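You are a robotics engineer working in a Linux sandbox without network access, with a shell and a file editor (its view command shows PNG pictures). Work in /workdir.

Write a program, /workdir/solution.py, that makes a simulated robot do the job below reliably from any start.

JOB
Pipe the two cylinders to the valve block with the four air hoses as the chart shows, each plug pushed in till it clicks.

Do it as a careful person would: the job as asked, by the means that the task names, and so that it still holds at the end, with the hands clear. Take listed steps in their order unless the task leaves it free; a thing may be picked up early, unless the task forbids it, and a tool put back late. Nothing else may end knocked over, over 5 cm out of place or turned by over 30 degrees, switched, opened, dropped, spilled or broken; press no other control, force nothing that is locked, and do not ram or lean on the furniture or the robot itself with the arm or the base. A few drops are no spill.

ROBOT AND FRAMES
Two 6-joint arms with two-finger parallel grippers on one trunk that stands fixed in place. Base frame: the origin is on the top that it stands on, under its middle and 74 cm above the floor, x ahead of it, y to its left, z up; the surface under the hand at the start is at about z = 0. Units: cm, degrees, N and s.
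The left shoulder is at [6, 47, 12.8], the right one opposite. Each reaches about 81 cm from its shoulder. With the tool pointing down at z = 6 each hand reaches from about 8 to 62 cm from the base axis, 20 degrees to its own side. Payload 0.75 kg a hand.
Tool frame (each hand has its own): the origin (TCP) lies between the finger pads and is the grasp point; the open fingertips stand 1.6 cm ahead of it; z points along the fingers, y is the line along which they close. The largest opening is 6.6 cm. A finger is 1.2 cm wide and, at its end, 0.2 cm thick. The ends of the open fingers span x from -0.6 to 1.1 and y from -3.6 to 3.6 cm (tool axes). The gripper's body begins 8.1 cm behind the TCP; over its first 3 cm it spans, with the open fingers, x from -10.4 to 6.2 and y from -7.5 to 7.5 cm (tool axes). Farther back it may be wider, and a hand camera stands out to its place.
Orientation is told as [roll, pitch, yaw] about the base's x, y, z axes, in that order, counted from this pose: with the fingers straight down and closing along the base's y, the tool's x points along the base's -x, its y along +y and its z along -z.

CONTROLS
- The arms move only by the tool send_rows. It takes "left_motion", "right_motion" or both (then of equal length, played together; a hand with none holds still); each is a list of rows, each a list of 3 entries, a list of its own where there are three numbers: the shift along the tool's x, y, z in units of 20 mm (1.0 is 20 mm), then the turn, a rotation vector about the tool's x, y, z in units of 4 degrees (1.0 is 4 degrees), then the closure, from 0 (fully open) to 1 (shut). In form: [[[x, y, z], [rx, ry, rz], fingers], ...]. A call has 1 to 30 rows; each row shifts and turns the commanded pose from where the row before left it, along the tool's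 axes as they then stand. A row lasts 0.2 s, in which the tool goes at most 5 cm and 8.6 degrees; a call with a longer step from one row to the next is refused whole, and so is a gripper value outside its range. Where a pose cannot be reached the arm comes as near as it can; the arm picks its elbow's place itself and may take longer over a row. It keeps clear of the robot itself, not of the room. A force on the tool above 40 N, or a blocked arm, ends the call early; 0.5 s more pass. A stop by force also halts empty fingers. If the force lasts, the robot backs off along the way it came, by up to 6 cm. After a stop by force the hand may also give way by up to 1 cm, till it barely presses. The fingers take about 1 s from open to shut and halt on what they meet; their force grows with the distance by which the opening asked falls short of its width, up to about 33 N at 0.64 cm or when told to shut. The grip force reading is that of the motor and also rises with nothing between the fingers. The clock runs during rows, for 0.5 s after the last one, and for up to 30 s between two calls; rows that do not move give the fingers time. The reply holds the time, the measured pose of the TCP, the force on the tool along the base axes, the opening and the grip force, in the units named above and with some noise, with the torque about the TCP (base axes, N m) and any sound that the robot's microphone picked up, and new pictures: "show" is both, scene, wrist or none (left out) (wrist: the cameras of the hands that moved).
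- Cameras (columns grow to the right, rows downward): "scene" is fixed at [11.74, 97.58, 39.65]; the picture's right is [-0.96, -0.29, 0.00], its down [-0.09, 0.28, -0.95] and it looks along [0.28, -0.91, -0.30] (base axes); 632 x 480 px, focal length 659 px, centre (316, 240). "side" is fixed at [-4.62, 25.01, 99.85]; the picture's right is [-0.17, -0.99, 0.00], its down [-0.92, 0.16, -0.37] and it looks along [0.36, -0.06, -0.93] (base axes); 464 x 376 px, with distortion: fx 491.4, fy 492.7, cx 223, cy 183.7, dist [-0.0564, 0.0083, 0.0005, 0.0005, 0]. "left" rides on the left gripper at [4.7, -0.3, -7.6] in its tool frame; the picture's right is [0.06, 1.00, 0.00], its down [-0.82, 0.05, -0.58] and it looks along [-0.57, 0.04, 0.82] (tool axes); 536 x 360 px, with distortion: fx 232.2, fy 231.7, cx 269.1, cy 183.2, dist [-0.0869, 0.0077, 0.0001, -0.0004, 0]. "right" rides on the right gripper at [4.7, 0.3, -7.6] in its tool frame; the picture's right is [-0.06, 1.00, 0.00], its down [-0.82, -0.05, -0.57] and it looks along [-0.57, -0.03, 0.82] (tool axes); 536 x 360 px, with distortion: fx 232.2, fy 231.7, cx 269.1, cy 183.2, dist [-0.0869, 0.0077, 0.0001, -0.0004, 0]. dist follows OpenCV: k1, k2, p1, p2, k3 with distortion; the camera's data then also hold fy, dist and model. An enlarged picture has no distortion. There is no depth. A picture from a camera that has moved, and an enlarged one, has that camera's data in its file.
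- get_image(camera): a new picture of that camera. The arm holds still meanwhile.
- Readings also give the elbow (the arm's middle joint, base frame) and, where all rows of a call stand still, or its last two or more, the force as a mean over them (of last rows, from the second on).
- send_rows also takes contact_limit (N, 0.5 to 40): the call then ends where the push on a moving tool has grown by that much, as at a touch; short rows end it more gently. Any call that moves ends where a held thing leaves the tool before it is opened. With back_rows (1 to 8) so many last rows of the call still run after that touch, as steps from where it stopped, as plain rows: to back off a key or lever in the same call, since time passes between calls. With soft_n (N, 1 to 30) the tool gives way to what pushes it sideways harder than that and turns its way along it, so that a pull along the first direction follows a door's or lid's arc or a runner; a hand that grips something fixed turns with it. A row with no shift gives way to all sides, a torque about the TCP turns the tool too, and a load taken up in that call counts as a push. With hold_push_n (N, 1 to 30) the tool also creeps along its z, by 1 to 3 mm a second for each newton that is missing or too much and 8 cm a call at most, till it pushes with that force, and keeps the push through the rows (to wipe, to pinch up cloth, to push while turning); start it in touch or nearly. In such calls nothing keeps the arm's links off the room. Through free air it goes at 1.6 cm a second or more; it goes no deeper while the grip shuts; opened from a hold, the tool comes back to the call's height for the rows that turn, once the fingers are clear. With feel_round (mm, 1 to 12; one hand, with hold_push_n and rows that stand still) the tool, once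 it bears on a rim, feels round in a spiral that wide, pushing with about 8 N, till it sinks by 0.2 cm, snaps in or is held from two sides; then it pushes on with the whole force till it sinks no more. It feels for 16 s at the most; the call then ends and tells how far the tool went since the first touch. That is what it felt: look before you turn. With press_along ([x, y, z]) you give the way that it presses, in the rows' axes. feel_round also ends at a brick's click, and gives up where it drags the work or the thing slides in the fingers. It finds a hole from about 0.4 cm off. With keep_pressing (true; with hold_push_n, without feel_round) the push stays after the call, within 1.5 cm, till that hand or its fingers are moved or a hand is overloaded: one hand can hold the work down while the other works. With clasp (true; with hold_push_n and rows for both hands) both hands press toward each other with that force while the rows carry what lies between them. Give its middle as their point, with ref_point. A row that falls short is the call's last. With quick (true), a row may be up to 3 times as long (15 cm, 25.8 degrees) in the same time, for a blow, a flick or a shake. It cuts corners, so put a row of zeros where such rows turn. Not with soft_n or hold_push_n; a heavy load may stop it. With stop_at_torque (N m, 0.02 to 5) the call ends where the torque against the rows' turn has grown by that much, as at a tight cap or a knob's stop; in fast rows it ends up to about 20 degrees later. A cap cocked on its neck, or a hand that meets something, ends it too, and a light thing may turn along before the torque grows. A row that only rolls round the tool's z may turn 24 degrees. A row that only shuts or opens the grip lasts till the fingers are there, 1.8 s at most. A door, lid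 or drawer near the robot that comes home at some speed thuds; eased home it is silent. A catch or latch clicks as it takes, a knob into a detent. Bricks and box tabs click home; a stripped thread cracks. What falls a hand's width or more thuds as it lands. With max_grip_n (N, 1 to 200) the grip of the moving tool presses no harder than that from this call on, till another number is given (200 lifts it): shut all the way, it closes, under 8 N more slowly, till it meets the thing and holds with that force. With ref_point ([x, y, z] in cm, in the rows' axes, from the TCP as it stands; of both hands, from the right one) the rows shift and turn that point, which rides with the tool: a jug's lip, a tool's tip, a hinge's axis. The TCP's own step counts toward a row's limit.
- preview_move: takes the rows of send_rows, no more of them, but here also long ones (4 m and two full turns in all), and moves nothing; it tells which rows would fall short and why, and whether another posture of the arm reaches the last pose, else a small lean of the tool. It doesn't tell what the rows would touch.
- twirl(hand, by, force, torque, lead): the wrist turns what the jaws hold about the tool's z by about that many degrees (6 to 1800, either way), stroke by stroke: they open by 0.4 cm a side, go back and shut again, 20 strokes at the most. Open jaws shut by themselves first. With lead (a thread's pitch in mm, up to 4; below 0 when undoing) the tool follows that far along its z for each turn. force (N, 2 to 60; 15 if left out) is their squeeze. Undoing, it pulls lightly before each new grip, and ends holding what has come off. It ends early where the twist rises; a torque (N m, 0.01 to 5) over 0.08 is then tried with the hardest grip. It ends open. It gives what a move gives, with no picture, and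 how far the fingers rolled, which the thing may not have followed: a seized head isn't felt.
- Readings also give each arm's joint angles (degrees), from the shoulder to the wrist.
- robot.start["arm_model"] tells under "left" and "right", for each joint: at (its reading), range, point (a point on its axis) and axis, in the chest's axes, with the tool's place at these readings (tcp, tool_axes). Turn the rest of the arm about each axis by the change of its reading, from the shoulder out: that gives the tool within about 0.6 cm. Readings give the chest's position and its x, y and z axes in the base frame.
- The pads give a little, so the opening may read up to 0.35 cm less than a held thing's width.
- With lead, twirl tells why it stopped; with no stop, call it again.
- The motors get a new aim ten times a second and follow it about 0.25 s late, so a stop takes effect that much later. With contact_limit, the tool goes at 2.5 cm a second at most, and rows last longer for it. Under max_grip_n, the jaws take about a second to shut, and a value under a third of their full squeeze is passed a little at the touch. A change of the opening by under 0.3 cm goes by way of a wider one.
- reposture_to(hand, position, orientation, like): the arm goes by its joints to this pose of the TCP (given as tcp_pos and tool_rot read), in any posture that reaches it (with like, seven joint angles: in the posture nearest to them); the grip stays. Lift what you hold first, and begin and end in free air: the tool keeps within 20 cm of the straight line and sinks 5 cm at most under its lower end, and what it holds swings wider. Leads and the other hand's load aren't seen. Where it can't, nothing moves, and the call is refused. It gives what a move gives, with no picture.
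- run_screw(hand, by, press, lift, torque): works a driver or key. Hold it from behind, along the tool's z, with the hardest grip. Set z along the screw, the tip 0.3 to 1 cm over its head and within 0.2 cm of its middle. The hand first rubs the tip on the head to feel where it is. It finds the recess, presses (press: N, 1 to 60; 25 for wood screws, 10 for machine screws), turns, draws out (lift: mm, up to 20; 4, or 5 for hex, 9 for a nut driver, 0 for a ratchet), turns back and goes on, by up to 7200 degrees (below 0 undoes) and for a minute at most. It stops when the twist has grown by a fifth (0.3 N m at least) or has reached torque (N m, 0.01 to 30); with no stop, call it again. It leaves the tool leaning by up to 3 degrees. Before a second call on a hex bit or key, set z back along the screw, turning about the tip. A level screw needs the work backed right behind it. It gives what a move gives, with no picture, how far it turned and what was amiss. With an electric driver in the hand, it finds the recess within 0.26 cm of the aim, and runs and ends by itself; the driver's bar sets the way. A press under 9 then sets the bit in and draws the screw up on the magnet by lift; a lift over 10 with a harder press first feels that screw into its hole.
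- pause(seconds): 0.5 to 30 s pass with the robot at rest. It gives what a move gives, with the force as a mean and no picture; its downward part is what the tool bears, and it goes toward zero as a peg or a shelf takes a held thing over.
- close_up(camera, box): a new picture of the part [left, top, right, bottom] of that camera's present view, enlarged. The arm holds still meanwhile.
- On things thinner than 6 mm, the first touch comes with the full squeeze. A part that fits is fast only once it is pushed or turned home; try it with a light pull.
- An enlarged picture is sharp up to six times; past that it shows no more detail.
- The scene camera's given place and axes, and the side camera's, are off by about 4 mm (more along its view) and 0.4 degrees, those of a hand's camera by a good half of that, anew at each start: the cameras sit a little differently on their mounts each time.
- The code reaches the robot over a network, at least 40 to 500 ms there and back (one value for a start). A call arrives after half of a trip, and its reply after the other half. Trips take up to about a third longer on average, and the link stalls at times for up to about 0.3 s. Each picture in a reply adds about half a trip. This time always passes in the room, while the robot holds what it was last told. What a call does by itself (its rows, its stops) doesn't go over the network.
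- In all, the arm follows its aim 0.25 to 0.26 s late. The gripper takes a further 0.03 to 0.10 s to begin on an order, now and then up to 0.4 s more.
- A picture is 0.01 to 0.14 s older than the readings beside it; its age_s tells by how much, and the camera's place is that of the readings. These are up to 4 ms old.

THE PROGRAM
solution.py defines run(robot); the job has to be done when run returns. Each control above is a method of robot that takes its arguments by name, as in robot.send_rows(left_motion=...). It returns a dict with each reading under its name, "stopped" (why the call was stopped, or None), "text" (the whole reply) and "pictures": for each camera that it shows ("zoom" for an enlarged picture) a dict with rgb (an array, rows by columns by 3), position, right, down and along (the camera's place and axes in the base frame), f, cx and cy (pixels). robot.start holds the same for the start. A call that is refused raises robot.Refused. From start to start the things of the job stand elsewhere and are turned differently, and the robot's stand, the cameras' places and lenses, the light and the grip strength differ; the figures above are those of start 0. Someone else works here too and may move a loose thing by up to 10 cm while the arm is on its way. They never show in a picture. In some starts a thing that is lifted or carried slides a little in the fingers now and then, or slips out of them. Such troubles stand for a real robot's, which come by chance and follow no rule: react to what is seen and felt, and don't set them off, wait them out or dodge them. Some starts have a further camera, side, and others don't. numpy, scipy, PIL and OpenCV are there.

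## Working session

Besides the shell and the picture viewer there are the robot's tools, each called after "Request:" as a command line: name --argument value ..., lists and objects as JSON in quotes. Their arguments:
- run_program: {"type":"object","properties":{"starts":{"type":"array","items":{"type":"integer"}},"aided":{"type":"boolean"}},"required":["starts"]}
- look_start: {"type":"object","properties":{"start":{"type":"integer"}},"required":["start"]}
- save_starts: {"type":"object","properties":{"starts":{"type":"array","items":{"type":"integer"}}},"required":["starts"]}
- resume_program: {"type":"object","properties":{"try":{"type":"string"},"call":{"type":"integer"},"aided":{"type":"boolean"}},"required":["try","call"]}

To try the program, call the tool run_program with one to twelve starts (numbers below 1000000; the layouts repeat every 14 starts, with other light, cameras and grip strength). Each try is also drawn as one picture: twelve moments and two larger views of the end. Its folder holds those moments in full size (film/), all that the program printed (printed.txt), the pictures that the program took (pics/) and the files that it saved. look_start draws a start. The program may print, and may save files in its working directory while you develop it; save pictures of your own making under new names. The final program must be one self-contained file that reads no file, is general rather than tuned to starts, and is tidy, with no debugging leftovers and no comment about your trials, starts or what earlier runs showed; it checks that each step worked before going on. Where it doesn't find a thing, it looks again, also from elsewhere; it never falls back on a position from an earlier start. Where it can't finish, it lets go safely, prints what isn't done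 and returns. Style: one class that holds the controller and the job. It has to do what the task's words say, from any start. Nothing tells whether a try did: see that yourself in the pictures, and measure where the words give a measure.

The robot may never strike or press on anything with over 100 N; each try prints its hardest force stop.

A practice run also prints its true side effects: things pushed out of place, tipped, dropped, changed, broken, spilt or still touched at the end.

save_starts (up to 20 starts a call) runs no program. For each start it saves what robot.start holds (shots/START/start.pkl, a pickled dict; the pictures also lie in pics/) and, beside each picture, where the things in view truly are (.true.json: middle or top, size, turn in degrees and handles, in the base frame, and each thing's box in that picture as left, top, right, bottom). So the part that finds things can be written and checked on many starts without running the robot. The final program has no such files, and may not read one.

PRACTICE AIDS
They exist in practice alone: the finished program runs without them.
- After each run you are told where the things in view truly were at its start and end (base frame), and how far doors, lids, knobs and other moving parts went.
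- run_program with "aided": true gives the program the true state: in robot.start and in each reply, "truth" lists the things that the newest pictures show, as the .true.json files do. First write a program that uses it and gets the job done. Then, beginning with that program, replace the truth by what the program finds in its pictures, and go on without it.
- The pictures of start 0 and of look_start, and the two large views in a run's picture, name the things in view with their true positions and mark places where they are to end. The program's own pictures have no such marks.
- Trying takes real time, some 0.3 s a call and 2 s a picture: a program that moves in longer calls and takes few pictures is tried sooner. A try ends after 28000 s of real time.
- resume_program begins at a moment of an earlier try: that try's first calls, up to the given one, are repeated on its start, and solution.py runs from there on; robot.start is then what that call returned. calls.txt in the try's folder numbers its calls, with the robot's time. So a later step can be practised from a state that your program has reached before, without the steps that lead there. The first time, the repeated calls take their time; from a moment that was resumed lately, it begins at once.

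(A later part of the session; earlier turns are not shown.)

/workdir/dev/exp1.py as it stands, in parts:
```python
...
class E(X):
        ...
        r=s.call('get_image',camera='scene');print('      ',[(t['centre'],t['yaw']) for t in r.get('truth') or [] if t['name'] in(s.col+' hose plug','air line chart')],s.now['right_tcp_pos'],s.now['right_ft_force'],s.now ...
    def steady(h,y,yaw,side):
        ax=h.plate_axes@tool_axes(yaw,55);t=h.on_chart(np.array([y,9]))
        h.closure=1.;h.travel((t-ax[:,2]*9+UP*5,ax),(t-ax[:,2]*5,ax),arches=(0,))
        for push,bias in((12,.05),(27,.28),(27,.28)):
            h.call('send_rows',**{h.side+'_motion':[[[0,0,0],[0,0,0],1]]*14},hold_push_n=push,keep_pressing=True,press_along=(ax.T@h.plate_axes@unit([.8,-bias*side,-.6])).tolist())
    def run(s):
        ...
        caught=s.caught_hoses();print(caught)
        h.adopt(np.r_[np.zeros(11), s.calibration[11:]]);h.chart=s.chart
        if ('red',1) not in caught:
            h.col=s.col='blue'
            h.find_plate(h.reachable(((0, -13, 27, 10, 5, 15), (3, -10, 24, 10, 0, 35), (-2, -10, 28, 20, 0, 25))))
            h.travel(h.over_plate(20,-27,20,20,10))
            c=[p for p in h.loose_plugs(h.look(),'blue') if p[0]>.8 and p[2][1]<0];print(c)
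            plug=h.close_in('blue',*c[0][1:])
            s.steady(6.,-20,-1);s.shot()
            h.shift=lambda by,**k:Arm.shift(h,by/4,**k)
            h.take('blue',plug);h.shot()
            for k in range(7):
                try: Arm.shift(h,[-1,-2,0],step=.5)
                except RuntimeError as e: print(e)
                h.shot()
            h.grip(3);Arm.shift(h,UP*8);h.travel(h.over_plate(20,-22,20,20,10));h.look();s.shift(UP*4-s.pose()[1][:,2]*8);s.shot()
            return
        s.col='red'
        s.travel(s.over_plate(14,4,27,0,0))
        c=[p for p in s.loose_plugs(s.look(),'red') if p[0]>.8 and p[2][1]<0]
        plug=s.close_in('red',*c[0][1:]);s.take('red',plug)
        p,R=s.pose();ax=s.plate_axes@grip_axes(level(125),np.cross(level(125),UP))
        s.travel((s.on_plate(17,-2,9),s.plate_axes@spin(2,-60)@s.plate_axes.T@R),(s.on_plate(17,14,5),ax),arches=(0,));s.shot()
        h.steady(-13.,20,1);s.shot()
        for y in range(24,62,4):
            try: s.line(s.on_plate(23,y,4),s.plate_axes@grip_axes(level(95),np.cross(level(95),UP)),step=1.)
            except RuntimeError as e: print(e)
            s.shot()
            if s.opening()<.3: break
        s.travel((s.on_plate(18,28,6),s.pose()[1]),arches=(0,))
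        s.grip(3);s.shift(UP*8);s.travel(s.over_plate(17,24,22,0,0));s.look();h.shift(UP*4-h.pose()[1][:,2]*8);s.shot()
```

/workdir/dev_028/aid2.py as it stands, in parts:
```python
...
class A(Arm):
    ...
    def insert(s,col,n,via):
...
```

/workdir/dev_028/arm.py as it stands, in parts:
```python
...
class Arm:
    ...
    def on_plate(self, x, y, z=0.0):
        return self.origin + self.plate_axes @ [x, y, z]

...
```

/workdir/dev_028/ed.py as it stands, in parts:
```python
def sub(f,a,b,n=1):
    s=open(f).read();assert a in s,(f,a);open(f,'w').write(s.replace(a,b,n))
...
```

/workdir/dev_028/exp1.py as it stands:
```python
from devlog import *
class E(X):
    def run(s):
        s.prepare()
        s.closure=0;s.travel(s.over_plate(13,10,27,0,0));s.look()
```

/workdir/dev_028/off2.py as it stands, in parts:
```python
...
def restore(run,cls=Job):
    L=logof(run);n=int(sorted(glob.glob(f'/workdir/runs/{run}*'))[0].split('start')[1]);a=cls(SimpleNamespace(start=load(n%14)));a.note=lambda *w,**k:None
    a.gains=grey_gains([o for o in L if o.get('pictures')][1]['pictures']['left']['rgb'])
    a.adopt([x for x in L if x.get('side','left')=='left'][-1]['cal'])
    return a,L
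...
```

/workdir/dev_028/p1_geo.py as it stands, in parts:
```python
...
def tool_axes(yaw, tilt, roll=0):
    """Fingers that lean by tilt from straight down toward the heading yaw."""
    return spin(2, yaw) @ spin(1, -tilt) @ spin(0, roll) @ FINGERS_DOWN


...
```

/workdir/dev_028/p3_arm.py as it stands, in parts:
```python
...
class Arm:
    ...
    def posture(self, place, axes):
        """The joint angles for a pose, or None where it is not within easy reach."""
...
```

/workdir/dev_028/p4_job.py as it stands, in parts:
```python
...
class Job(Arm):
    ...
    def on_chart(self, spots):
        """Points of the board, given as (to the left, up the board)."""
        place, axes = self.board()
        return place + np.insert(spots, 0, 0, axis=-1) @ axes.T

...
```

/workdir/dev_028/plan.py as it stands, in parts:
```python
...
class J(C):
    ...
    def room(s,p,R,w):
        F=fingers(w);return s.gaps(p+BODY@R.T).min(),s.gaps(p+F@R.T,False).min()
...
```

```bash
cd /workdir; cat dev/p4_job.py
```

```text
from p3_arm import *


class Job(Arm):

    # The chart

    def on_chart(self, spots):
        """Points of the board, given as (to the left, up the board)."""
        place, axes = self.board()
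        return place + np.insert(spots, 0, 0, axis=-1) @ axes.T

    def chart_trials(self, view, spots, around, reach, count):
        """Trial poses of the chart, and for each the pixels at which the spots of the board would show."""
        trials = around + lattice(*np.c_[np.negative(reach), reach], (count, count, count))
        local = np.insert(spots.reshape(-1, 2), 0, 0, axis=-1) @ spin(1, CHART_LEAN).T
        turns = Rotation.from_rotvec(trials * UP, degrees=True).as_matrix()
        points = (trials * (1 - UP))[:, None] + local @ turns.transpose(0, 2, 1)
        return trials, project(view, self.origin + points @ self.plate_axes.T)

    def sight_dots(self, view):
        """Finds the chart by its eight dots and returns the colour of each port, or None."""
        inks = np.dstack([cv2.GaussianBlur(tint(view.rgb, colour)[1], (0, 0), view.focal[0] / 130) for colour in COLOURS])
        probes = np.array(list(CHART_DOTS.values()))[:, None] + [[0, 0], [0.9, 0.9], [0.9, -0.9], [-0.9, 0.9], [-0.9, -0.9]]
        best = self.chart
        for reach, count in (((9, 9, 24), 25), ((1, 1, 4), 11)):
            trials, pixels = self.chart_trials(view, probes, best, reach, count)
            seen = sample(inks, pixels).reshape(len(trials), 2, 4, 5, 4)
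            dots = seen[..., 0, :] - seen[..., 1:, :].mean(-2)
            winner = dots.max(2).sum((1, 2)).argmax()
            best = trials[winner]
        picks = [linear_sum_assignment(-group) for group in dots[winner]]
        weakest = min(group[pick].min() for group, pick in zip(dots[winner], picks))
        self.note('chart', best, round(weakest, 2))
        if weakest < 0.35:
            return None
        self.chart = best
        return dict(zip(CHART_DOTS, (COLOURS[k] for pick in picks for k in pick[1])))

    def read_chart(self):
        for pose in self.reachable(CHART_POSES):
            self.travel(pose)
            colours = self.sight_dots(self.look(self.on_chart(np.array([0.0, 17.0])), 1.4))
            if colours:
                return colours
        raise RuntimeError('the chart could not be read')

    def trace_chart(self, views):
        """Measures the chart's pose more closely, on the lower border of the bright board."""
        border = np.array([(y, 0.45, 0, 1) for y in range(-20, 21)]
                          + [(side * CHART_HALF_WIDTH, up, -side, 0) for side in (-1, 1) for up in range(1, 11)])
        for reach, gap in (((2, 2, 4), 0.4), ((0.4, 0.4, 0.8), 0.15)):
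            probes = np.array([border[:, :2] + border[:, 2:] * gap, border[:, :2] - border[:, 2:] * gap])
            scores = 0
            for view in views:
                trials, pixels = self.chart_trials(view, probes, self.chart, reach, 17)
                light = np.log(cv2.GaussianBlur(view.rgb.mean(-1), (0, 0), 0.8) + 10)
                shown = in_picture(view, pixels) & (sample(covered(view, self.fingers_in(view), 6), pixels) < 0.5)
                inner, outer = np.split(np.where(shown, sample(light, pixels), np.nan), 2, axis=1)
                scores = scores + np.nansum(np.clip(inner - outer, -0.4, 0.4), axis=1)
            self.chart = trials[scores.argmax()]
        self.note('traced', self.chart, round(scores.max(), 1))

    def chart_floor(self):
        """The middle of the chart's lower edge, and level axes: backward, to the left and up."""
        place, axes = self.board()
        return place, axes @ spin(1, -CHART_LEAN)

    def caught_hoses(self):
        """Colour and side of each plug that lies behind the line of the chart's lower edge: its hose may run under it."""
        views = []
        for pose in self.reachable(EDGE_POSES):
            self.travel(pose)
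            views.append(self.look())
        self.trace_chart(views)
        place, axes = self.chart_floor()
        caught = set()
        for view in views:
            for colour in COLOURS:
                for score, centre, _ in self.loose_plugs(view, colour):
                    behind, aside, _ = (centre - place) @ axes
                    if score > 0.75 and -0.5 < behind < 12 and abs(aside) < CHART_HALF_WIDTH + 12:
                        self.note('edge', colour, round(score, 2), behind, aside)
                        caught.add((colour, np.sign(aside)))
        return sorted(caught)

    def find_catch(self, view, colour, side, cell=0.08):
        """Where a hose goes in under the board toward one side, and where the fingers can take it, both as
        (backward, to the left) from the middle of the lower edge. None if it lies free."""
        place, axes = self.chart_floor()
        back, aside = np.meshgrid(np.arange(-4, -0.05, cell), side * np.arange(-24, 24, cell))
        pixels = project(view, place + np.dstack([back, aside, np.full_like(back, HOSE_RADIUS)]) @ axes.T)
        hose = (sample(tint(view.rgb, colour)[1], pixels) > 0.45) & in_picture(view, pixels)
        hose = ndimage.binary_opening(hose & (sample(covered(view, self.fingers_in(view), 3), pixels) < 0.5))
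        self.dbg = sample(view.rgb, pixels), hose
        touching = hose & (back > -0.45)
        if not touching.any():
            return None
        outmost = np.unravel_index(np.where(touching, side * aside, -99).argmax(), hose.shape)
        labels = ndimage.label(ndimage.binary_dilation(hose, iterations=2))[0]
        hose &= labels == labels[outmost]
        spots = np.c_[back[hose], aside[hose]]
        entry = np.array([0, aside[outmost] - side * HOSE_RADIUS])
        band = spots[abs(spots[:, 0] + 1.2) < 0.2]
        if not len(band) or (side * spots[:, 1]).max() > min(side * entry[1] + 3, CHART_HALF_WIDTH + 0.5):
            return None
        gaps = np.linalg.norm(band - entry, axis=1)
        return entry, band[gaps < gaps.min() + 1.2].mean(0)

    def peel(self, entry, spot, side, home):
        """One stroke that draws some hose out from under the board. The light chart would follow a plain pull,
        so the hose is wound on the fingers, which bear against the board meanwhile, and unwound again."""
        def pose(tip, heading, tilt=WINDING_TILT):
            axes = home[1] @ turn([sideways, -tilt, 0]) @ spin(2, heading) @ FINGERS_DOWN
            return tip - axes @ FINGER_END, axes

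        def roll(tip, start, end, tilt=WINDING_TILT):
            first, last = np.r_[self.where(FINGER_END)[:2], tip[2], start, tilt], np.r_[tip, end, WINDING_TILT]
            keys = np.linspace(first, last, int(abs(end - start) / 17) + 2)[1:]
            self.follow([self.inverse(*pose(key[:3], *key[3:])) for key in keys], quick=True, stop_at_torque=0.6)

        place, axes = self.chart_floor()
        grip = place + axes @ [*spot, 0]
        for sideways in range(0, -31, -5):
            if self.posture(*pose(grip + axes @ [1, side * 3, 5], 0)) is not None:
                break
        heading = heading_of(axes @ [*(spot - entry), 0]) - heading_of(home[1][:, 0])
        tilt = WINDING_TILT - 6 * abs(level(heading)[1])
        heading, sweep = max(((start, 165 - side * self.inverse(*pose(grip, start))[5])
                              for start in (heading, heading + 180)), key=lambda way: way[1] * (way[1] < 330))
        self.note('peel', entry, spot, round(heading), round(sweep), sideways)
        self.closure = 1 - 1.7 / FULL_OPENING
        self.travel(pose(grip - axes[:, 0] * 1.5 + UP * 5, heading, tilt), pose(grip + UP * 1.6, heading, tilt), arches=(0,))
        self.look(self.where(UP * 1.2), 2.2)
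        self.set_down(FINGER_END, grip + UP * 0.1)
        self.closure = 1.0
        self.nudge(FINGER_END, -UP * 0.25)
        self.grip(0)
        self.look(self.where(UP * 1.2), 2.2)
        if self.opening() > 0.1:
            self.relax()
            aside, wound = entry[1] + side * sweep * 0.005, heading + side * sweep
            roll(home[0] + home[1] @ [-0.8, aside - side * 0.5, -0.4], heading, wound, tilt)
            self.look(self.where(UP * 1.2), 2.2)
            roll(home[0] + home[1] @ [-3.2, aside, 0.5], wound, wound - side * (140 + (side * wound - 140) % 180))
            self.look(self.where(UP * 1.2), 2.2)
        self.grip(2)
        self.shift(UP * 6 - axes[:, 0])

    def free_hose(self, colour, side):
        home = self.chart_floor()
        aside = side * 10
        for _ in range(12):
            self.closure = 0.0
            self.travel(next(self.reachable((self.chart[0] - back, aside + left, 21, yaw, tilt)
                                            for back, left, yaw, tilt in CATCH_POSES)))
            view = self.look()
            for _ in range(2):
                self.trace_chart([view])
            catch = self.find_catch(view, colour, side)
            if catch is None:
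                return
            aside = catch[0][1]
            self.peel(*catch, side, home)

    # Taking a plug

    def fingers_in(self, view):
        return view.tool[0] + finger_points(self.opening()) @ view.tool[1].T

    def loose_plugs(self, view, colour):
        corners = self.on_chart(lattice((-CHART_HALF_WIDTH, CHART_HALF_WIDTH), (0.6, CHART_LENGTH), (0, 0), (9, 9, 1))[:, :2])
        ports = [self.port(name) + box_corners([-0.9, 0.9, -0.9, 0.9, -0.5, 2.8 * (name in self.seated)]) for name in PORTS]
        hidden = np.maximum(covered(view, [corners, *ports]), covered(view, self.fingers_in(view), 3))
        fittings = covered(view, [self.origin + box_corners(box) @ self.plate_axes.T for box in FITTINGS])
        self.dbg = hidden
        return find_lying_plugs(view, colour, hidden, fittings)

    def plan_grasp(self, centre, along, least_opening=2.0):
        """The easiest way to take a lying plug, or None. The jaws may stand skew; they turn the plug as they shut."""
        best = None
        for skew in (0, 12, -12, 22, -22, 32, -32, 42, -42):
            opening = least_opening + abs(skew) * 0.04
            aim = spin(2, skew) @ along
            for angle in (GRIP_ANGLE, 65, 55):
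                for lean in (0, 8, -8, 16, -16):
                    cost = abs(angle - GRIP_ANGLE) * 0.15 + lean ** 2 * 0.012 + abs(skew) * 0.1
                    axes = turn(aim, lean) @ grip_axes(aim, np.cross(aim, UP), angle)
                    place = centre - along * 0.15 - axes[:, 2] * GRIP_AHEAD
                    if best and cost > best.cost or any(self.posture(place + UP * z, axes) is None for z in (0, 7)):
                        continue
                    body, fingers = self.room(place, axes, opening)
                    cost += 3 * max(0, 1.4 - body) + 3 * max(0, 0.6 - fingers)
                    if body > 0.5 and fingers > -0.1 and (best is None or cost < best.cost):
                        best = SimpleNamespace(cost=cost, place=place, axes=axes, opening=opening, skew=skew, angle=angle)
        return best

    def rise(self):
        place, axes = self.pose()
        for height in (TRAVEL_HEIGHT, 14, 11):
            goal = np.r_[place[:2], height]
            if place[2] < height - 1 and self.posture(goal, axes) is not None:
                return [(goal, axes)]
        return []

    def measure_lying(self, colour, centre, along, doubt):
        """Measures a plug from close by, and how much of other hoses lies beside its barrel, ahead of it and behind."""
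        view = self.look(centre, 3)
        hulls = [cv2.convexHull(project(view, finger[:12]).astype(np.float32)) for finger in self.fingers_in(view)]
        fit = fit_lying_plug(view, colour, centre, along, doubt, hulls)
        if fit.support < 0.18:
            self.note('lying', None, view=view, fits=[fit])
            return None
        fit.along = unit(fit.along * (1 - UP))
        axes = frame_of(fit.along, np.cross(UP, fit.along))
        free = 1 - covered(view, [*self.fingers_in(view), fit.centre + turned(BARREL) @ axes.T], 3)
        inks = {other: tint(view.rgb, other)[1] * free for other in COLOURS[1:]}

        def clutter(lengthwise, across, colours):
            spots = fit.centre + lattice(lengthwise, across, (-0.35, -0.35), (9, 25, 1)) @ axes.T
            seen = np.max([sample(inks[other], project(view, spots.reshape(25, 9, 3))) for other in colours], 0)
            return (seen > 0.5).mean() * np.ptp(across)

        others = [other for other in inks if other != colour]
        fit.beside = clutter((-0.9, 0.9), (-1.4, 1.4), others)
        fit.ahead, fit.behind = clutter((2.3, 3.3), (-0.7, 0.7), others), clutter((-3.3, -2.3), (-0.7, 0.7), others)
        self.note('lying', fit.centre, fit.along, round(fit.support, 2), 'clutter', np.array([fit.beside, fit.ahead, fit.behind]), view=view, fits=[fit])
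        return fit

    def part_hoses(self, plug, ahead):
        """Sets the nearly shut fingers down at one end of a plug and opens them, to sweep other hoses aside."""
        grasp = self.plan_grasp(plug.centre + plug.along * (3.2 if ahead else -2.9), plug.along, 3.6)
        if grasp is None or grasp.skew:
            return
        between = UP * GRIP_AHEAD
        aim = grasp.place + grasp.axes @ between
        self.closure = 1 - 0.7 / FULL_OPENING
        self.line(grasp.place + UP * 2.2, grasp.axes, step=1.0)
        self.set_down(between, aim)
        self.grip(4.4)
        self.shift(UP * 4)

    def set_down(self, point, aim):
        self.creep(point, aim + UP * 1.0, 0.4, within=0.15, tries=2)
        for height in (0.6, 0, -0.05):
            self.nudge(point, aim + UP * height - self.where(point))
        self.note('down', self.where(point) - aim)

    def close_in(self, colour, centre, along):
        """Brings the open hand over a plug and measures it from there. It may have been moved meanwhile."""
        ends = [True, False]
        for _ in range(6):
            grasp = self.plan_grasp(centre, along)
            if grasp is None:
                return None
            self.closure = 0.0
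            self.travel(*self.rise() * int(np.linalg.norm(self.pose()[0] - centre) > 12), (grasp.place + UP * 7, grasp.axes))
            seen = [(score - 0.03 * np.linalg.norm(at - centre), at, way)
                    for score, at, way in self.loose_plugs(self.look(), colour)]
            score, at, way = max(seen, key=lambda plug: plug[0], default=(0, centre, along))
            self.note('near', round(score, 2), at, way)
            if score < 0.55:
                return None
            if np.linalg.norm(at - centre) < 2 and angle_between(way, along) < 25:
                plug = self.measure_lying(colour, at, way, 0.6)
                if plug is None or plug.beside < 0.08 or not ends:
                    return plug
                self.part_hoses(plug, ends.pop(-1 if plug.ahead > plug.behind + 0.05 else 0))
            centre, along = at, way
        return None

    def check_hold(self, colour, view=None):
        """Measures the plug between the fingers."""
        if not 0.95 < self.opening() < 1.4:
            raise RuntimeError('the plug is not between the fingers')
        view = self.in_hand(view or self.look(self.where(HELD_CENTRE), 2.5))
        fit = fit_held_plug(view, colour, *((self.held.centre, self.held.along) if self.held else (HELD_CENTRE, HELD_ALONG)))
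        fit.tip = fit.centre + fit.along * PLUG_HALF
        self.note('held', fit.centre - HELD_CENTRE, round(angle_between(fit.along, UP), 1), round(fit.along[1] * 57, 1), round(fit.support, 2), view=view, fits=[fit])
        if fit.support < 0.15:
            raise RuntimeError('the plug is not seen between the fingers')
        if not 38 < angle_between(fit.along, UP) < 85 or np.linalg.norm(fit.centre - HELD_CENTRE - HELD_ALONG * 0.25) > 0.8:
            raise RuntimeError('the plug has slipped in the fingers')
        self.held = fit

    def take(self, colour, plug):
        grasp = self.plan_grasp(plug.centre, plug.along)
        if grasp is None:
            raise RuntimeError('the plug is out of reach')
        self.note('grasp', round(grasp.cost, 1), grasp.skew, grasp.angle)
        self.closure = 1 - grasp.opening / FULL_OPENING
        self.line(grasp.place + UP * 2.2, grasp.axes, step=1.0)
        closer = self.measure_lying(colour, plug.centre, plug.along, 0.3)
        centre = closer.centre if closer and closer.support > 0.6 * plug.support else plug.centre
        self.set_down(UP * GRIP_AHEAD, np.r_[centre[:2], max(centre[2], 0.4)] - plug.along * 0.15)
        self.grip(0)
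        self.shift(UP * 7)
        self.check_hold(colour)

    def fetch(self, colour):
        """Looks for a loose plug of a colour from one place after another and takes it. Of two, the left one."""
        mistaken = []
        for pose in self.reachable(SURVEY_POSES):
            self.closure = 0.0
            self.travel(*self.rise(), pose)
            choice = []
            for score, centre, along in self.loose_plugs(self.look(), colour)[:4]:
                grasp = self.plan_grasp(centre, along)
                self.note('plug', round(score, 2), (centre - self.origin) @ self.plate_axes, round(heading_of(along)), grasp and round(grasp.cost, 1))
                if grasp and score > 0.7 and all(np.linalg.norm(centre - other) > 1 for other in mistaken):
                    choice.append((min(score, 1.05) + 0.003 * centre[1] - 0.02 * grasp.cost, centre, along))
            if choice:
                _, centre, along = max(choice, key=lambda plug: plug[0])
                plug = self.close_in(colour, centre, along)
                if plug:
                    return self.take(colour, plug)
                mistaken.append(centre)
        raise RuntimeError(f'no loose {colour} plug was found within reach')

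    def first_reachable(self, poses):
        for pose in poses:
            if self.posture(*pose) is not None and min(self.room(*pose, 3)) > 1:
                return [pose]
        return []

    def swing_tail(self, name):
        """Poses that let the hose hang and then trail, so that its free end comes to lie where the hand can take it."""
        axes = self.pose()[1]
        x, y, z, heading = {'1': (10, 31, 42, 68), 'LIFT DOWN': (16, 26, 37, 52)}.get(name, (16, 26, 37, 44))
        trail = np.array(PORTS[name]) + level(heading)[:2] * 16
        poses = self.first_reachable((self.on_plate(13 + dx, 30, 20), axes) for dx in (0, 3, 6))
        for spot in ((x - 3, y + 2, z, -20, 18), (x, y, z, 45, 22), (*trail, 22, 40, 22)):
            poses += self.first_reachable(self.over_plate(*np.add(spot, (dx, 0, 0, 0, tilt)))
                                          for dx in (0, 2, 4, 7) for tilt in (0, 8, 16))
        return poses

    # Plugging in

    def entry_axes(self, heading):
        return grip_axes(-UP, np.cross(UP, level(heading))) @ grip_axes(self.held.along, np.eye(3)[1]).T

    def plan_entry(self, name):
        """The heading of the hand for pushing the held plug straight down into a port."""
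        best = None
        wanted = -100 if name.startswith('LID') else -25
        for heading in range(-120, 46, 5):
            axes = self.entry_axes(heading)
            place = self.port(name) + UP * 1.2 - axes @ self.held.centre
            back = place - axes[:, 2] * 4
            postures = [self.posture(spot, axes) for spot in (place, back, back + UP * 9, place + UP * 10)]
            if any(q is None for q in postures):
                continue
            body, fingers = self.room(place, axes, 2.4)
            cost = (abs(heading - wanted) * 0.02 + 2 * max(0, 2.5 - body) + 3 * max(0, 0.6 - fingers)
                    + max(0, 1.5 - self.room(back, axes, 2.4)[0]) + 0.1 * max(0, 35 - postures[0][4]))
            if body > 0.3 and fingers > 0 and (best is None or cost < best[0]):
                best = cost, heading
        self.note('entry', name, best)
        if best is None:
            raise RuntimeError('the plug sits too awkwardly in the fingers')
        return best[1]

    def hover(self, top, heading, height):
        axes = self.entry_axes(heading)
        return top + UP * height - axes @ self.held.tip, axes

    def sight_port(self, name, top, doubt):
        """Measures the held plug and the port under it in one picture and returns the port's middle."""
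        view = self.look((self.where(self.held.centre - self.held.along) + top) / 2, 2.2)
        self.check_hold(self.wanted[name], view)
        fit = fit_port(view, top, doubt, self.held.hulls)
        self.note('port', fit.centre - self.port(name), round(fit.support, 2), 'tip', self.where(self.held.tip) - fit.centre, 'tilt', self.pose()[1] @ self.held.along * 57, view=view, fits=[self.held, fit])
        return fit.centre if fit.support > 0.3 else top

    def enter(self, top):
        """Lowers the pin into the port, feeling round for it if need be. Tells whether it is in."""
        tip = self.held.tip
        for step in (0.45 + (self.where(tip) - top)[2], 0.25, 0.25, 0.25):
            self.follow([self.joints() + self.dip(tip)[1] * step])
            self.note('sunk', self.where(tip) - top)
            if (top - self.where(tip))[2] > 0.3 or self.force()[2] > 5.5:
                break
        if (top - self.where(tip))[2] < 0.3:
            self.call('send_rows', left_motion=[[[0, 0, 0], [0, 0, 0], 1]] * 5, hold_push_n=7, feel_round=3,
                      press_along=(self.reading()[1].T @ -UP).tolist())
            self.lag = np.zeros(6)
            self.note('FELT', self.where(tip) - top)
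        miss = self.where(tip) - top
        return miss[2] < -0.3 and np.hypot(*miss[:2]) < 0.6

    def press(self, top, clicks):
        """Presses the plug straight down till it clicks. The joints are soft: each is led by as much as its share
        of the load bends it, and only the shoulder moves on."""
        tip, start, shoulder = self.held.tip, self.joints(), np.eye(6)[1]
        poses = [self.forward(start + change) for change in np.eye(6) / 10]
        levers = np.array([(self.where(tip) - place - axes @ tip)[2] for place, axes in poses]) / np.radians(10)
        for push in (8, 12, 15, 18, 20, 22):
            if self.clicks > clicks or (top - self.where(tip))[2] > 1.3:
                break
            self.lead((start - self.joints()) * (1 - shoulder) + JOINT_PLAY * shoulder + push * levers / JOINT_STIFFNESS)
            self.note('push', push, self.where(tip) - top, self.joints() - start)

    def insert(self, name, via):
        heading = self.plan_entry(name)
        top = self.port(name)
        place, axes = self.hover(top, heading, 9)
        self.travel(*via, (place - level(heading) * 2, axes))
        self.check_hold(self.wanted[name])
        heading = self.plan_entry(name)
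        self.line(*self.hover(top, heading, 1.8), step=2.0)
        clicks = self.clicks
        for _ in range(3):
            top = self.sight_port(name, top, 0.6)
            if angle_between(self.pose()[1] @ self.held.along, -UP) > 3:
                self.line(*self.hover(top, self.plan_entry(name), 1.2), step=1.0)
            self.creep(self.held.tip, top, 0.7, within=0.2, tries=3)
            top = self.sight_port(name, top, 0.3)
            self.creep(self.held.tip, top, 0.35)
            self.note('aim', self.where(self.held.tip) - top)
            if self.enter(top):
                self.press(top, clicks)
            self.note('RESULT', name, self.clicks > clicks, self.where(self.held.tip) - top, self.lag)
            self.relax()
            if self.clicks > clicks:
                break
            self.sight_port(name, top, 0.3)
            for _ in range(3):
                self.nudge(self.held.tip, UP * np.clip((top - self.where(self.held.tip))[2] + 1.4, 0, 1.2))
        else:
            raise RuntimeError(f'the plug did not click into {name}')
        self.look(self.where(self.held.tip), 2.2)
        self.seated[name] = self.wanted[name]
        self.held = None
        self.grip(2.4)
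        self.shift(-self.pose()[1][:, 2] * 4, step=1.5)
        self.look(top + UP, 2)
        self.shift(UP * 9)

    # The job

    def let_go(self, name):
        """Lays down what the hand may hold, where it can be taken again, and leaves the hand open in free air."""
        self.held = None
        self.relax()
        if self.closure == 1 and self.opening() > 0.3:
            other = [port for port, colour in self.seated.items() if colour == self.wanted[name]]
            y = min(PORTS[other[0]][1] + 20, 30) if other else 26
            axes = self.plate_axes @ grip_axes(level(80), np.cross(level(80), UP))
            poses = [pose for z in (TRAVEL_HEIGHT, 2.2)
                     for pose in self.first_reachable((self.on_plate(x, y, z), axes) for x in (16, 18, 14))]
            self.travel(*self.rise(), *poses)
        self.grip(3)
        self.shift(UP * 6)

    def connect(self, name):
        colour = self.wanted[name]
        self.fetch(colour)
        self.insert(name, self.rise() if colour in self.seated.values() else self.swing_tail(name))

    def prepare(self):
        type(self)(self.robot, 'right').line(*RIGHT_REST)
        self.find_plate((np.array([x, y, 30.0]), FINGERS_DOWN)
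                        for x, y in ((22, 17), (28, 17), (17, 20), (24, 27), (26, 7), (34, 17)))
        self.wanted = self.read_chart()
        for colour, side in self.caught_hoses():
            self.free_hose(colour, side)

    def run(self):
        self.prepare()
        for name in ORDER:
            for _ in range(3):
                try:
                    self.connect(name)
                    break
                except RuntimeError as trouble:
                    self.note('TROUBLE', trouble)
                    self.let_go(name)
        self.closure = 0.0
        for spot in ((-1, 8, 26, 0, -5), (-10, 6, 24, -20, 30), (8, 0, 24, 0, -15)):
            for pose in self.first_reachable([self.over_plate(*spot)]):
                self.travel(pose)
                self.look()
        print('DONE', self.seated, self.pops)
```

```bash
cd /workdir; ls runs | tail -30; cat dev/dry.py dev/off2.py dev/strip.py dev/tag.py dev/fits.py dev/ed.py
```

```text
012_start4
013_start0
013_start10
014_start7
015_start7
016_start7
017_start0
018_start0
019_start0
020_start0
021_start13
022_start4
023_start0
023_start10
023_start11
024_start0
025_start0
026_start0
027_start0
028_start0
028_start10
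028_start11
028_start4
028_start5
029_start0
029_start10
029_start11
029_start3
029_start5
029_start9
# kinematic stand-in built on a logged moment
from off2 import *
class Dry:
    class Refused(Exception): pass
    def __init__(s,start,o): s.start=start;s.o=dict(o);s.pic=list(o['pictures'].values())[0];s.width=.28;s.o['stopped']=None;s.o['text']='heard: snap'
    def send_rows(s,**k):
        o=s.o=dict(s.o);o['pictures']={}
        for h in('left','right'):
            p=np.array(o[h+'_tcp_pos']);R=Rotation.from_euler('xyz',o[h+'_tool_rot'],degrees=True).as_matrix()@FINGERS_DOWN
            for d,r,g in k.get(h+'_motion',[]):
                m=3 if k.get('quick') else 1
                assert np.linalg.norm(d)<=2.5*m and np.linalg.norm(r)<=2.15*m,(d,r)
                p=p+R@d*2;R=R@turn(r,4);o['time']=round(o['time']+.2,1);o[h+'_gripper_width']=s.width if g==1 else round(6.6*(1-g),2)
            o[h+'_tcp_pos']=p.tolist();o[h+'_tool_rot']=Rotation.from_matrix(R@FINGERS_DOWN).as_euler('xyz',degrees=True).tolist()
        return o
    def get_image(s,camera): return dict(s.o,pictures={camera:s.pic})
    def close_up(s,camera,box): return dict(s.o,pictures={'zoom':s.pic})
def dry(run,i,cls=X):
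    b,L=restore(run);r=Dry(b.robot.start,L[i-1]);a=cls(r);a.gains=b.gains;a.adopt(L[i-1]['cal']);a.chart=L[i-1]['chart'];a.now=[x for x in L[:i] if 'left_tcp_pos' in x][-1];r.o.update({k:v for k,v in a.now.items() if k.startswith(('left_','right_','time'))});r.o['truth']=[]
    return a
from devlog import *
import glob
from lib import mont,load
def logof(run): return pickle.load(open(sorted(glob.glob(f'/workdir/runs/{run}*'))[0]+'/log.pkl','rb'))
def restore(run,cls=Job):
    L=logof(run);n=int(sorted(glob.glob(f'/workdir/runs/{run}*'))[0].split('start')[1]);a=cls(SimpleNamespace(start=load(n%14)));a.note=lambda *w,**k:None
    a.gains=grey_gains([o for o in L if o.get('pictures')][1]['pictures']['left']['rgb'])
    a.adopt([x for x in L if x.get('side','left')=='left'][-1]['cal'])
    return a,L
def at(a,L,i):
    a.now=[x for x in L[:i] if 'left_gripper_width' in x][-1];a.seated=L[i-1]['seated'];a.adopt(L[i-1]['cal'])
    return a.view_of(list(L[i-1]['pictures'].values())[0])
from off2 import *
def strip(run,idx,tr=True):
    a,L=restore(run);ims=[]
    for i in idx:
        v=at(a,L,i);a.chart=L[i-1]['chart']
        if tr:
            for _ in range(3): a.trace_chart([v])
        p,R=a.board();R=R@spin(1,-CHART_LEAN)
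        X_,Y=np.meshgrid(np.arange(5,-9,-.05),np.arange(32,-30,-.05),indexing='ij')
        P=p+np.stack([X_,Y,np.full_like(Y,.35)],-1)@R.T
        im=np.clip((np.maximum(sample(v.rgb,project(v,P)),0)/255)**.7*255,0,255).astype(np.uint8)
        for y in range(-20,21,2): cv2.line(im,(int((32-y)*20),90 if y%10 else 70),(int((32-y)*20),100),(0,255,0),1)
        cv2.putText(im,f'{run} {i} {a.chart}',(3,15),0,.5,(255,0,255),2);ims.append(im)
    return ims
if __name__=='__main__':
    mont(strip(sys.argv[1],list(map(int,sys.argv[2:]))),1,'/workdir/v/a.png')
import sys,re
from lib import *
def pics(run,pat,cam=None):
    L=pickle.load(open(sorted(glob.glob(f'/workdir/runs/{run}*'))[0]+'/log.pkl','rb'))
    for i,o in enumerate(L):
        if re.search(pat,o['tag']):
            for k,p in o.get('pictures',{}).items():
                if cam is None or k in cam: yield i+1,o,k,p
if __name__=='__main__':
    ims=[];a=sys.argv
    lo,hi=(map(int,a[5].split(':')) if len(a)>5 else (0,9999))
    for i,o,k,p in pics(a[1],a[2],a[3].split(',')):
        if not lo<=i<=hi: continue
        im=p['rgb'].copy()
        if k=='scene': im=im[:400,100:520].copy()
        cv2.putText(im,f"{i} {o['tag']}",(3,15),0,.55,(255,0,255),2);ims.append(im)
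    mont(ims[:16],int(a[4]),'/workdir/v/a.png');print(len(ims))
import sys,re
from lib import *
a=sys.argv;F=pickle.load(open(sorted(glob.glob(f'/workdir/runs/{a[1]}*'))[0]+'/fits.pkl','rb'))
lo,hi=map(int,a[3].split(':'));crop=len(a)>5
ims=[cv2.imdecode(j,1)[...,::-1] for i,k,j in F if re.search(a[2],k) and lo<=i<=hi]
if crop: ims=[np.vstack([im[:20,:200],im[:,168:368]]) for im in ims]
print(len(ims));mont(ims[:int(a[4])*(3 if not crop else 3)],int(a[4]),'/workdir/v/a.png')
def sub(f,a,b,n=1):
    s=open(f).read();assert a in s,(f,a);open(f,'w').write(s.replace(a,b,n))
def cut(f,a,b,new):
    s=open(f).read();i=s.index(a);j=s.index(b,i);open(f,'w').write(s[:i]+new+s[j:])
```

View /workdir/start0/pics/000_side.png

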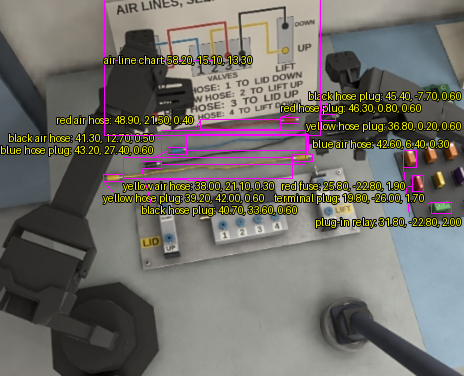

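View /workdir/start0/pics/000_scene.png

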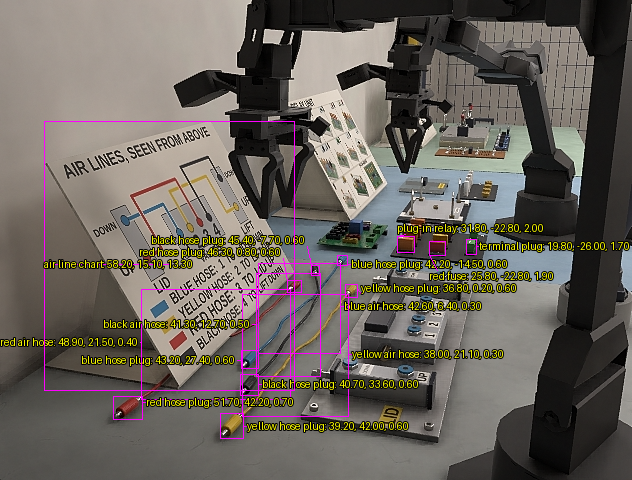

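```bash
cd /workdir/dev; cat > /tmp/t.py <<'E'
import sys;sys.path.insert(0,'/workdir/dev')
from dry import *
a,L=restore('029_start5');a.chart=[x for x in L if x.get('side')=='left'][-1]['chart'];a.chart=np.array([25.2,0,0]);print(a.origin)
for y in (6,10,13,16):
  for yaw in (-50,-35,-20,0,10):
    for tilt in (40,48,55):
        ax=a.plate_axes@tool_axes(yaw,tilt);t=a.on_chart(np.array([y,9.]))
        qs=[a.posture(p,ax) for p in (t-ax[:,2]*9+UP*5,t-ax[:,2]*5,t+a.plate_axes@[2,0,0])]
        if all(q is not None for q in qs): print(y,yaw,tilt,qs[2].round(),np.round(a.room(t-ax[:,2]*1.6,ax,0),1))
E
python3 /tmp/t.py; grep -v PIC ../runs/029_start0/trace.txt | tail -32 | cut -c1-220
```

```text
[22.35 14.07  0.  ]
6 -50 40 [ 24.  24.  95.  37.  30. -56.] [ 2.1 -0.2]
6 -50 48 [ 22.  24. 101.  62.  24. -81.] [ 2.4 -0.1]
6 -50 55 [  21.   24.  105.   89.   24. -107.] [ 2.1 -0.2]
6 -35 40 [ 28.  23.  98.  16.  21. -21.] [ 4.1 -0.2]
6 -20 40 [ 32.  23.  97. -19.  21.  27.] [ 5.7 -0.2]
6 0 40 [ 38.  26.  92. -42.  35.  65.] [ 6.3 -0.2]
6 0 48 [ 39.  25.  98. -62.  31.  86.] [ 8.  -0.1]
6 0 55 [ 41.  25. 102. -82.  31. 106.] [ 7.9 -0. ]
6 10 40 [ 40.  28.  88. -44.  44.  76.] [ 5.9 -0.2]
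6 10 48 [ 42.  28.  93. -60.  41.  91.] [ 7.7 -0.1]
6 10 55 [ 43.  28.  97. -74.  42. 105.] [ 7.9 -0.1]
10 -50 40 [ 19.  22.  98.  42.  31. -64.] [ 2.1 -0.2]
10 -50 48 [ 17.  22. 104.  66.  27. -88.] [ 2.4 -0.1]
10 -50 55 [  16.   22.  108.   88.   28. -110.] [ 2.1 -0.2]
10 -35 40 [ 23.  20. 102.  25.  21. -34.] [ 4.1 -0.2]
10 -20 40 [ 28.  20. 102. -13.  18.  17.] [ 5.7 -0.2]
10 0 40 [ 33.  22.  99. -42.  31.  63.] [ 6.3 -0.2]
10 0 48 [ 35.  21. 104. -66.  27.  87.] [ 8.  -0.1]
10 0 55 [ 36.  22. 108. -89.  28. 111.] [ 7.9 -0. ]
10 10 40 [ 36.  24.  95. -45.  39.  75.] [ 5.9 -0.2]
10 10 48 [ 38.  24. 100. -63.  37.  93.] [ 7.7 -0.1]
10 10 55 [ 39.  25. 103. -79.  38. 109.] [ 7.9 -0.1]
13 -50 40 [ 15.  21. 100.  45.  33. -70.] [ 2.1 -0.2]
13 -50 48 [ 13.  21. 106.  67.  30. -92.] [ 2.4 -0.1]
13 -50 55 [  12.   21.  109.   87.   32. -112.] [ 2.6 -0.2]
13 -35 40 [ 19.  19. 104.  32.  21. -44.] [ 4.1 -0.2]
13 0 40 [ 30.  20. 103. -41.  27.  60.] [ 6.3 -0.2]
13 0 48 [ 31.  19. 108. -69.  23.  88.] [ 8.  -0.1]
13 0 55 [ 32.  19. 112. -95.  25. 115.] [ 7.9 -0. ]
13 10 40 [ 32.  22.  99. -46.  36.  74.] [ 5.9 -0.2]
13 10 48 [ 34.  21. 104. -66.  34.  93.] [ 7.7 -0.1]
13 10 55 [ 36.  22. 108. -84.  35. 111.] [ 7.9 -0.1]
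16 -50 40 [ 11.  20. 102.  47.  35. -75.] [ 3.3 -0.2]
16 -50 48 [  9.  20. 107.  67.  33. -95.] [ 3.7 -0.1]
16 -50 55 [   7.   20.  111.   85.   35. -113.] [ 3.8 -0.2]
16 -35 40 [ 15.  17. 106.  38.  23. -53.] [ 4.1 -0.2]
16 -35 55 [  13.   17.  116.  106.   20. -122.] [ 5.  -0.1]
16 0 40 [ 26.  18. 106. -40.  24.  57.] [ 6.3 -0.2]
16 0 48 [ 27.  17. 111. -72.  20.  88.] [ 8.  -0.1]
16 0 55 [  28.   17.  116. -102.   22.  119.] [ 7.9 -0. ]
16 10 40 [ 29.  19. 103. -46.  33.  72.] [ 5.9 -0.2]
16 10 48 [ 30.  19. 108. -69.  30.  94.] [ 7.7 -0.1]
16 10 55 [ 32.  20. 112. -88.  32. 114.] [ 7.9 -0.1]
32 set_down<take 57.4 [ 22.91 -13.44   1.67] F [1.7, 0.0, 5.8] w 2.47   
    > down [ 0.11  0.03 -0.01]
33 take<run 58.7 [ 22.77 -13.52   1.59] F [1.2, 1.5, 3.6] w 1.13   
34 take<run 60.1 [ 22.62 -13.29   7.45] F [0.1, 0.3, -3.6] w 1.13   
    > held [-0.09  0.01 -0.04] 60.5 0.2 0.59
36 run<go 64.1 [16.03 -2.25  9.45] F [5.7, -3.7, -0.8] w 1.13   
       [('red hose', [50.7, 41.5, 0.7], -9.0), ('red hose', [38.9, 12.3, 8.5], 128.0), ('air line', [58.2, 14.4, 13.3], -89.0)]
38 run<go 69.2 [ 25.14 -18.73  11.01] F [-3.1, -4.3, 1.4] w 0.01 R  
39 run<go 72.4 [ 29.9  -18.15   7.81] F [-8.5, -7.0, 5.8] w 0.01 R  
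40 run<go 75.7 [ 30.18 -17.24   7.77] F [-13.1, -8.8, 10.2] w 0.01 R  
       [('red hose', [50.5, 42.9, 0.7], 7.0), ('red hose', [38.8, 12.3, 8.6], 127.0), ('air line', [60.4, 15.9, 13.3], -90.0)]
42 run<go 80.5 [16.19 13.86  5.36] F [0.7, 0.6, 1.0] w 1.13   
       [('red hose', [50.4, 42.9, 0.7], 7.0), ('red hose', [39.1, 29.3, 4.4], 14.0), ('air line', [60.4, 15.9, 13.3], -90.0)]
44 run<go 83.8 [19.85 21.95  3.82] F [5.2, -2.4, -1.1] w 1.13   
       [('red hose', [50.4, 42.9, 0.7], 7.0), ('red hose', [43.0, 37.6, 2.9], -21.0), ('air line', [60.4, 15.9, 13.3], -90.0)]
46 run<go 86.6 [20.04 26.75  3.93] F [7.3, -7.4, -2.3] w 1.13   
       [('red hose', [50.5, 43.8, 0.7], 7.0), ('red hose', [43.2, 42.4, 3.0], -16.0), ('air line', [60.4, 16.7, 13.3], -90.0)]
48 run<go 89.6 [20.07 32.78  3.99] F [7.9, -9.9, -3.3] w 1.13   
       [('red hose', [50.9, 47.6, 0.7], -1.0), ('red hose', [43.2, 48.6, 3.1], -12.0), ('air line', [60.3, 19.7, 13.3], -90.0)]
50 run<go 92.7 [19.94 40.57  4.07] F [7.4, -8.0, -2.7] w 1.13   
       [('red hose', [50.8, 54.0, 0.7], -10.0), ('red hose', [43.0, 56.2, 3.2], -24.0), ('air line', [59.0, 24.3, 13.3], -86.0)]
52 run<go 95.3 [19.32 47.62  4.2 ] F [-3.1, -2.1, 0.5] w 1.13   
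       [('red hose', [42.4, 63.2, 3.4], -33.0), ('air line', [57.3, 30.4, 13.3], -91.0)]
54 run<go 97.6 [20.07 51.99  4.17] F [-4.4, -2.3, 0.6] w 1.13   
       [('red hose', [43.2, 67.6, 3.4], -23.0), ('air line', [56.4, 33.6, 13.3], -93.0)]
56 run<go 100.4 [20.05 57.85  3.95] F [-3.8, -3.3, 0.1] w 1.13   
       [('red hose', [43.1, 73.5, 3.2], -20.0), ('air line', [55.1, 38.1, 13.3], -96.0)]
58 run<go 102.2 [19.97 58.11  3.93] F [-3.8, -1.9, 0.3] w 3.02   
59 run<go 103.6 [19.94 58.17 11.54] F [-0.4, 0.8, -2.5] w 3.02   
60 run<go 107.4 [16.91 24.18 21.95] F [-3.8, 0.7, -2.9] w 3.02   
62 run<go 109.4 [ 28.07 -20.48  12.38] F [4.9, 5.2, -1.1] w 0.01 R  
       [('red hose', [49.8, 63.7, -9.7], -16.0), ('red hose', [45.6, 59.8, -15.9], 83.0), ('air line', [55.1, 38.1, 13.3], -96.0)]
```

```bash
cd /workdir/dev; python3 - <<'E'
from ed import *
sub('exp1.py',"def steady(h,y,yaw,side):\n        ax=h.plate_axes@tool_axes(yaw,55)","def steady(h,y,yaw,side,tilt=55):\n        ax=h.plate_axes@tool_axes(yaw,tilt)")
sub('exp1.py',"s.steady(6.,-20,-1)","s.steady(10.,-50,-1,48)")
sub('exp1.py',"range(24,62,4)","range(28,58,3)")
sub('exp1.py',"s.on_plate(23,y,4)","s.on_plate(22,y,4)")
E
cat ../solution.py
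```

```text
import sys; sys.path.insert(0,'/workdir/dev')
from exp1 import *
def run(robot): E(robot).go()
```

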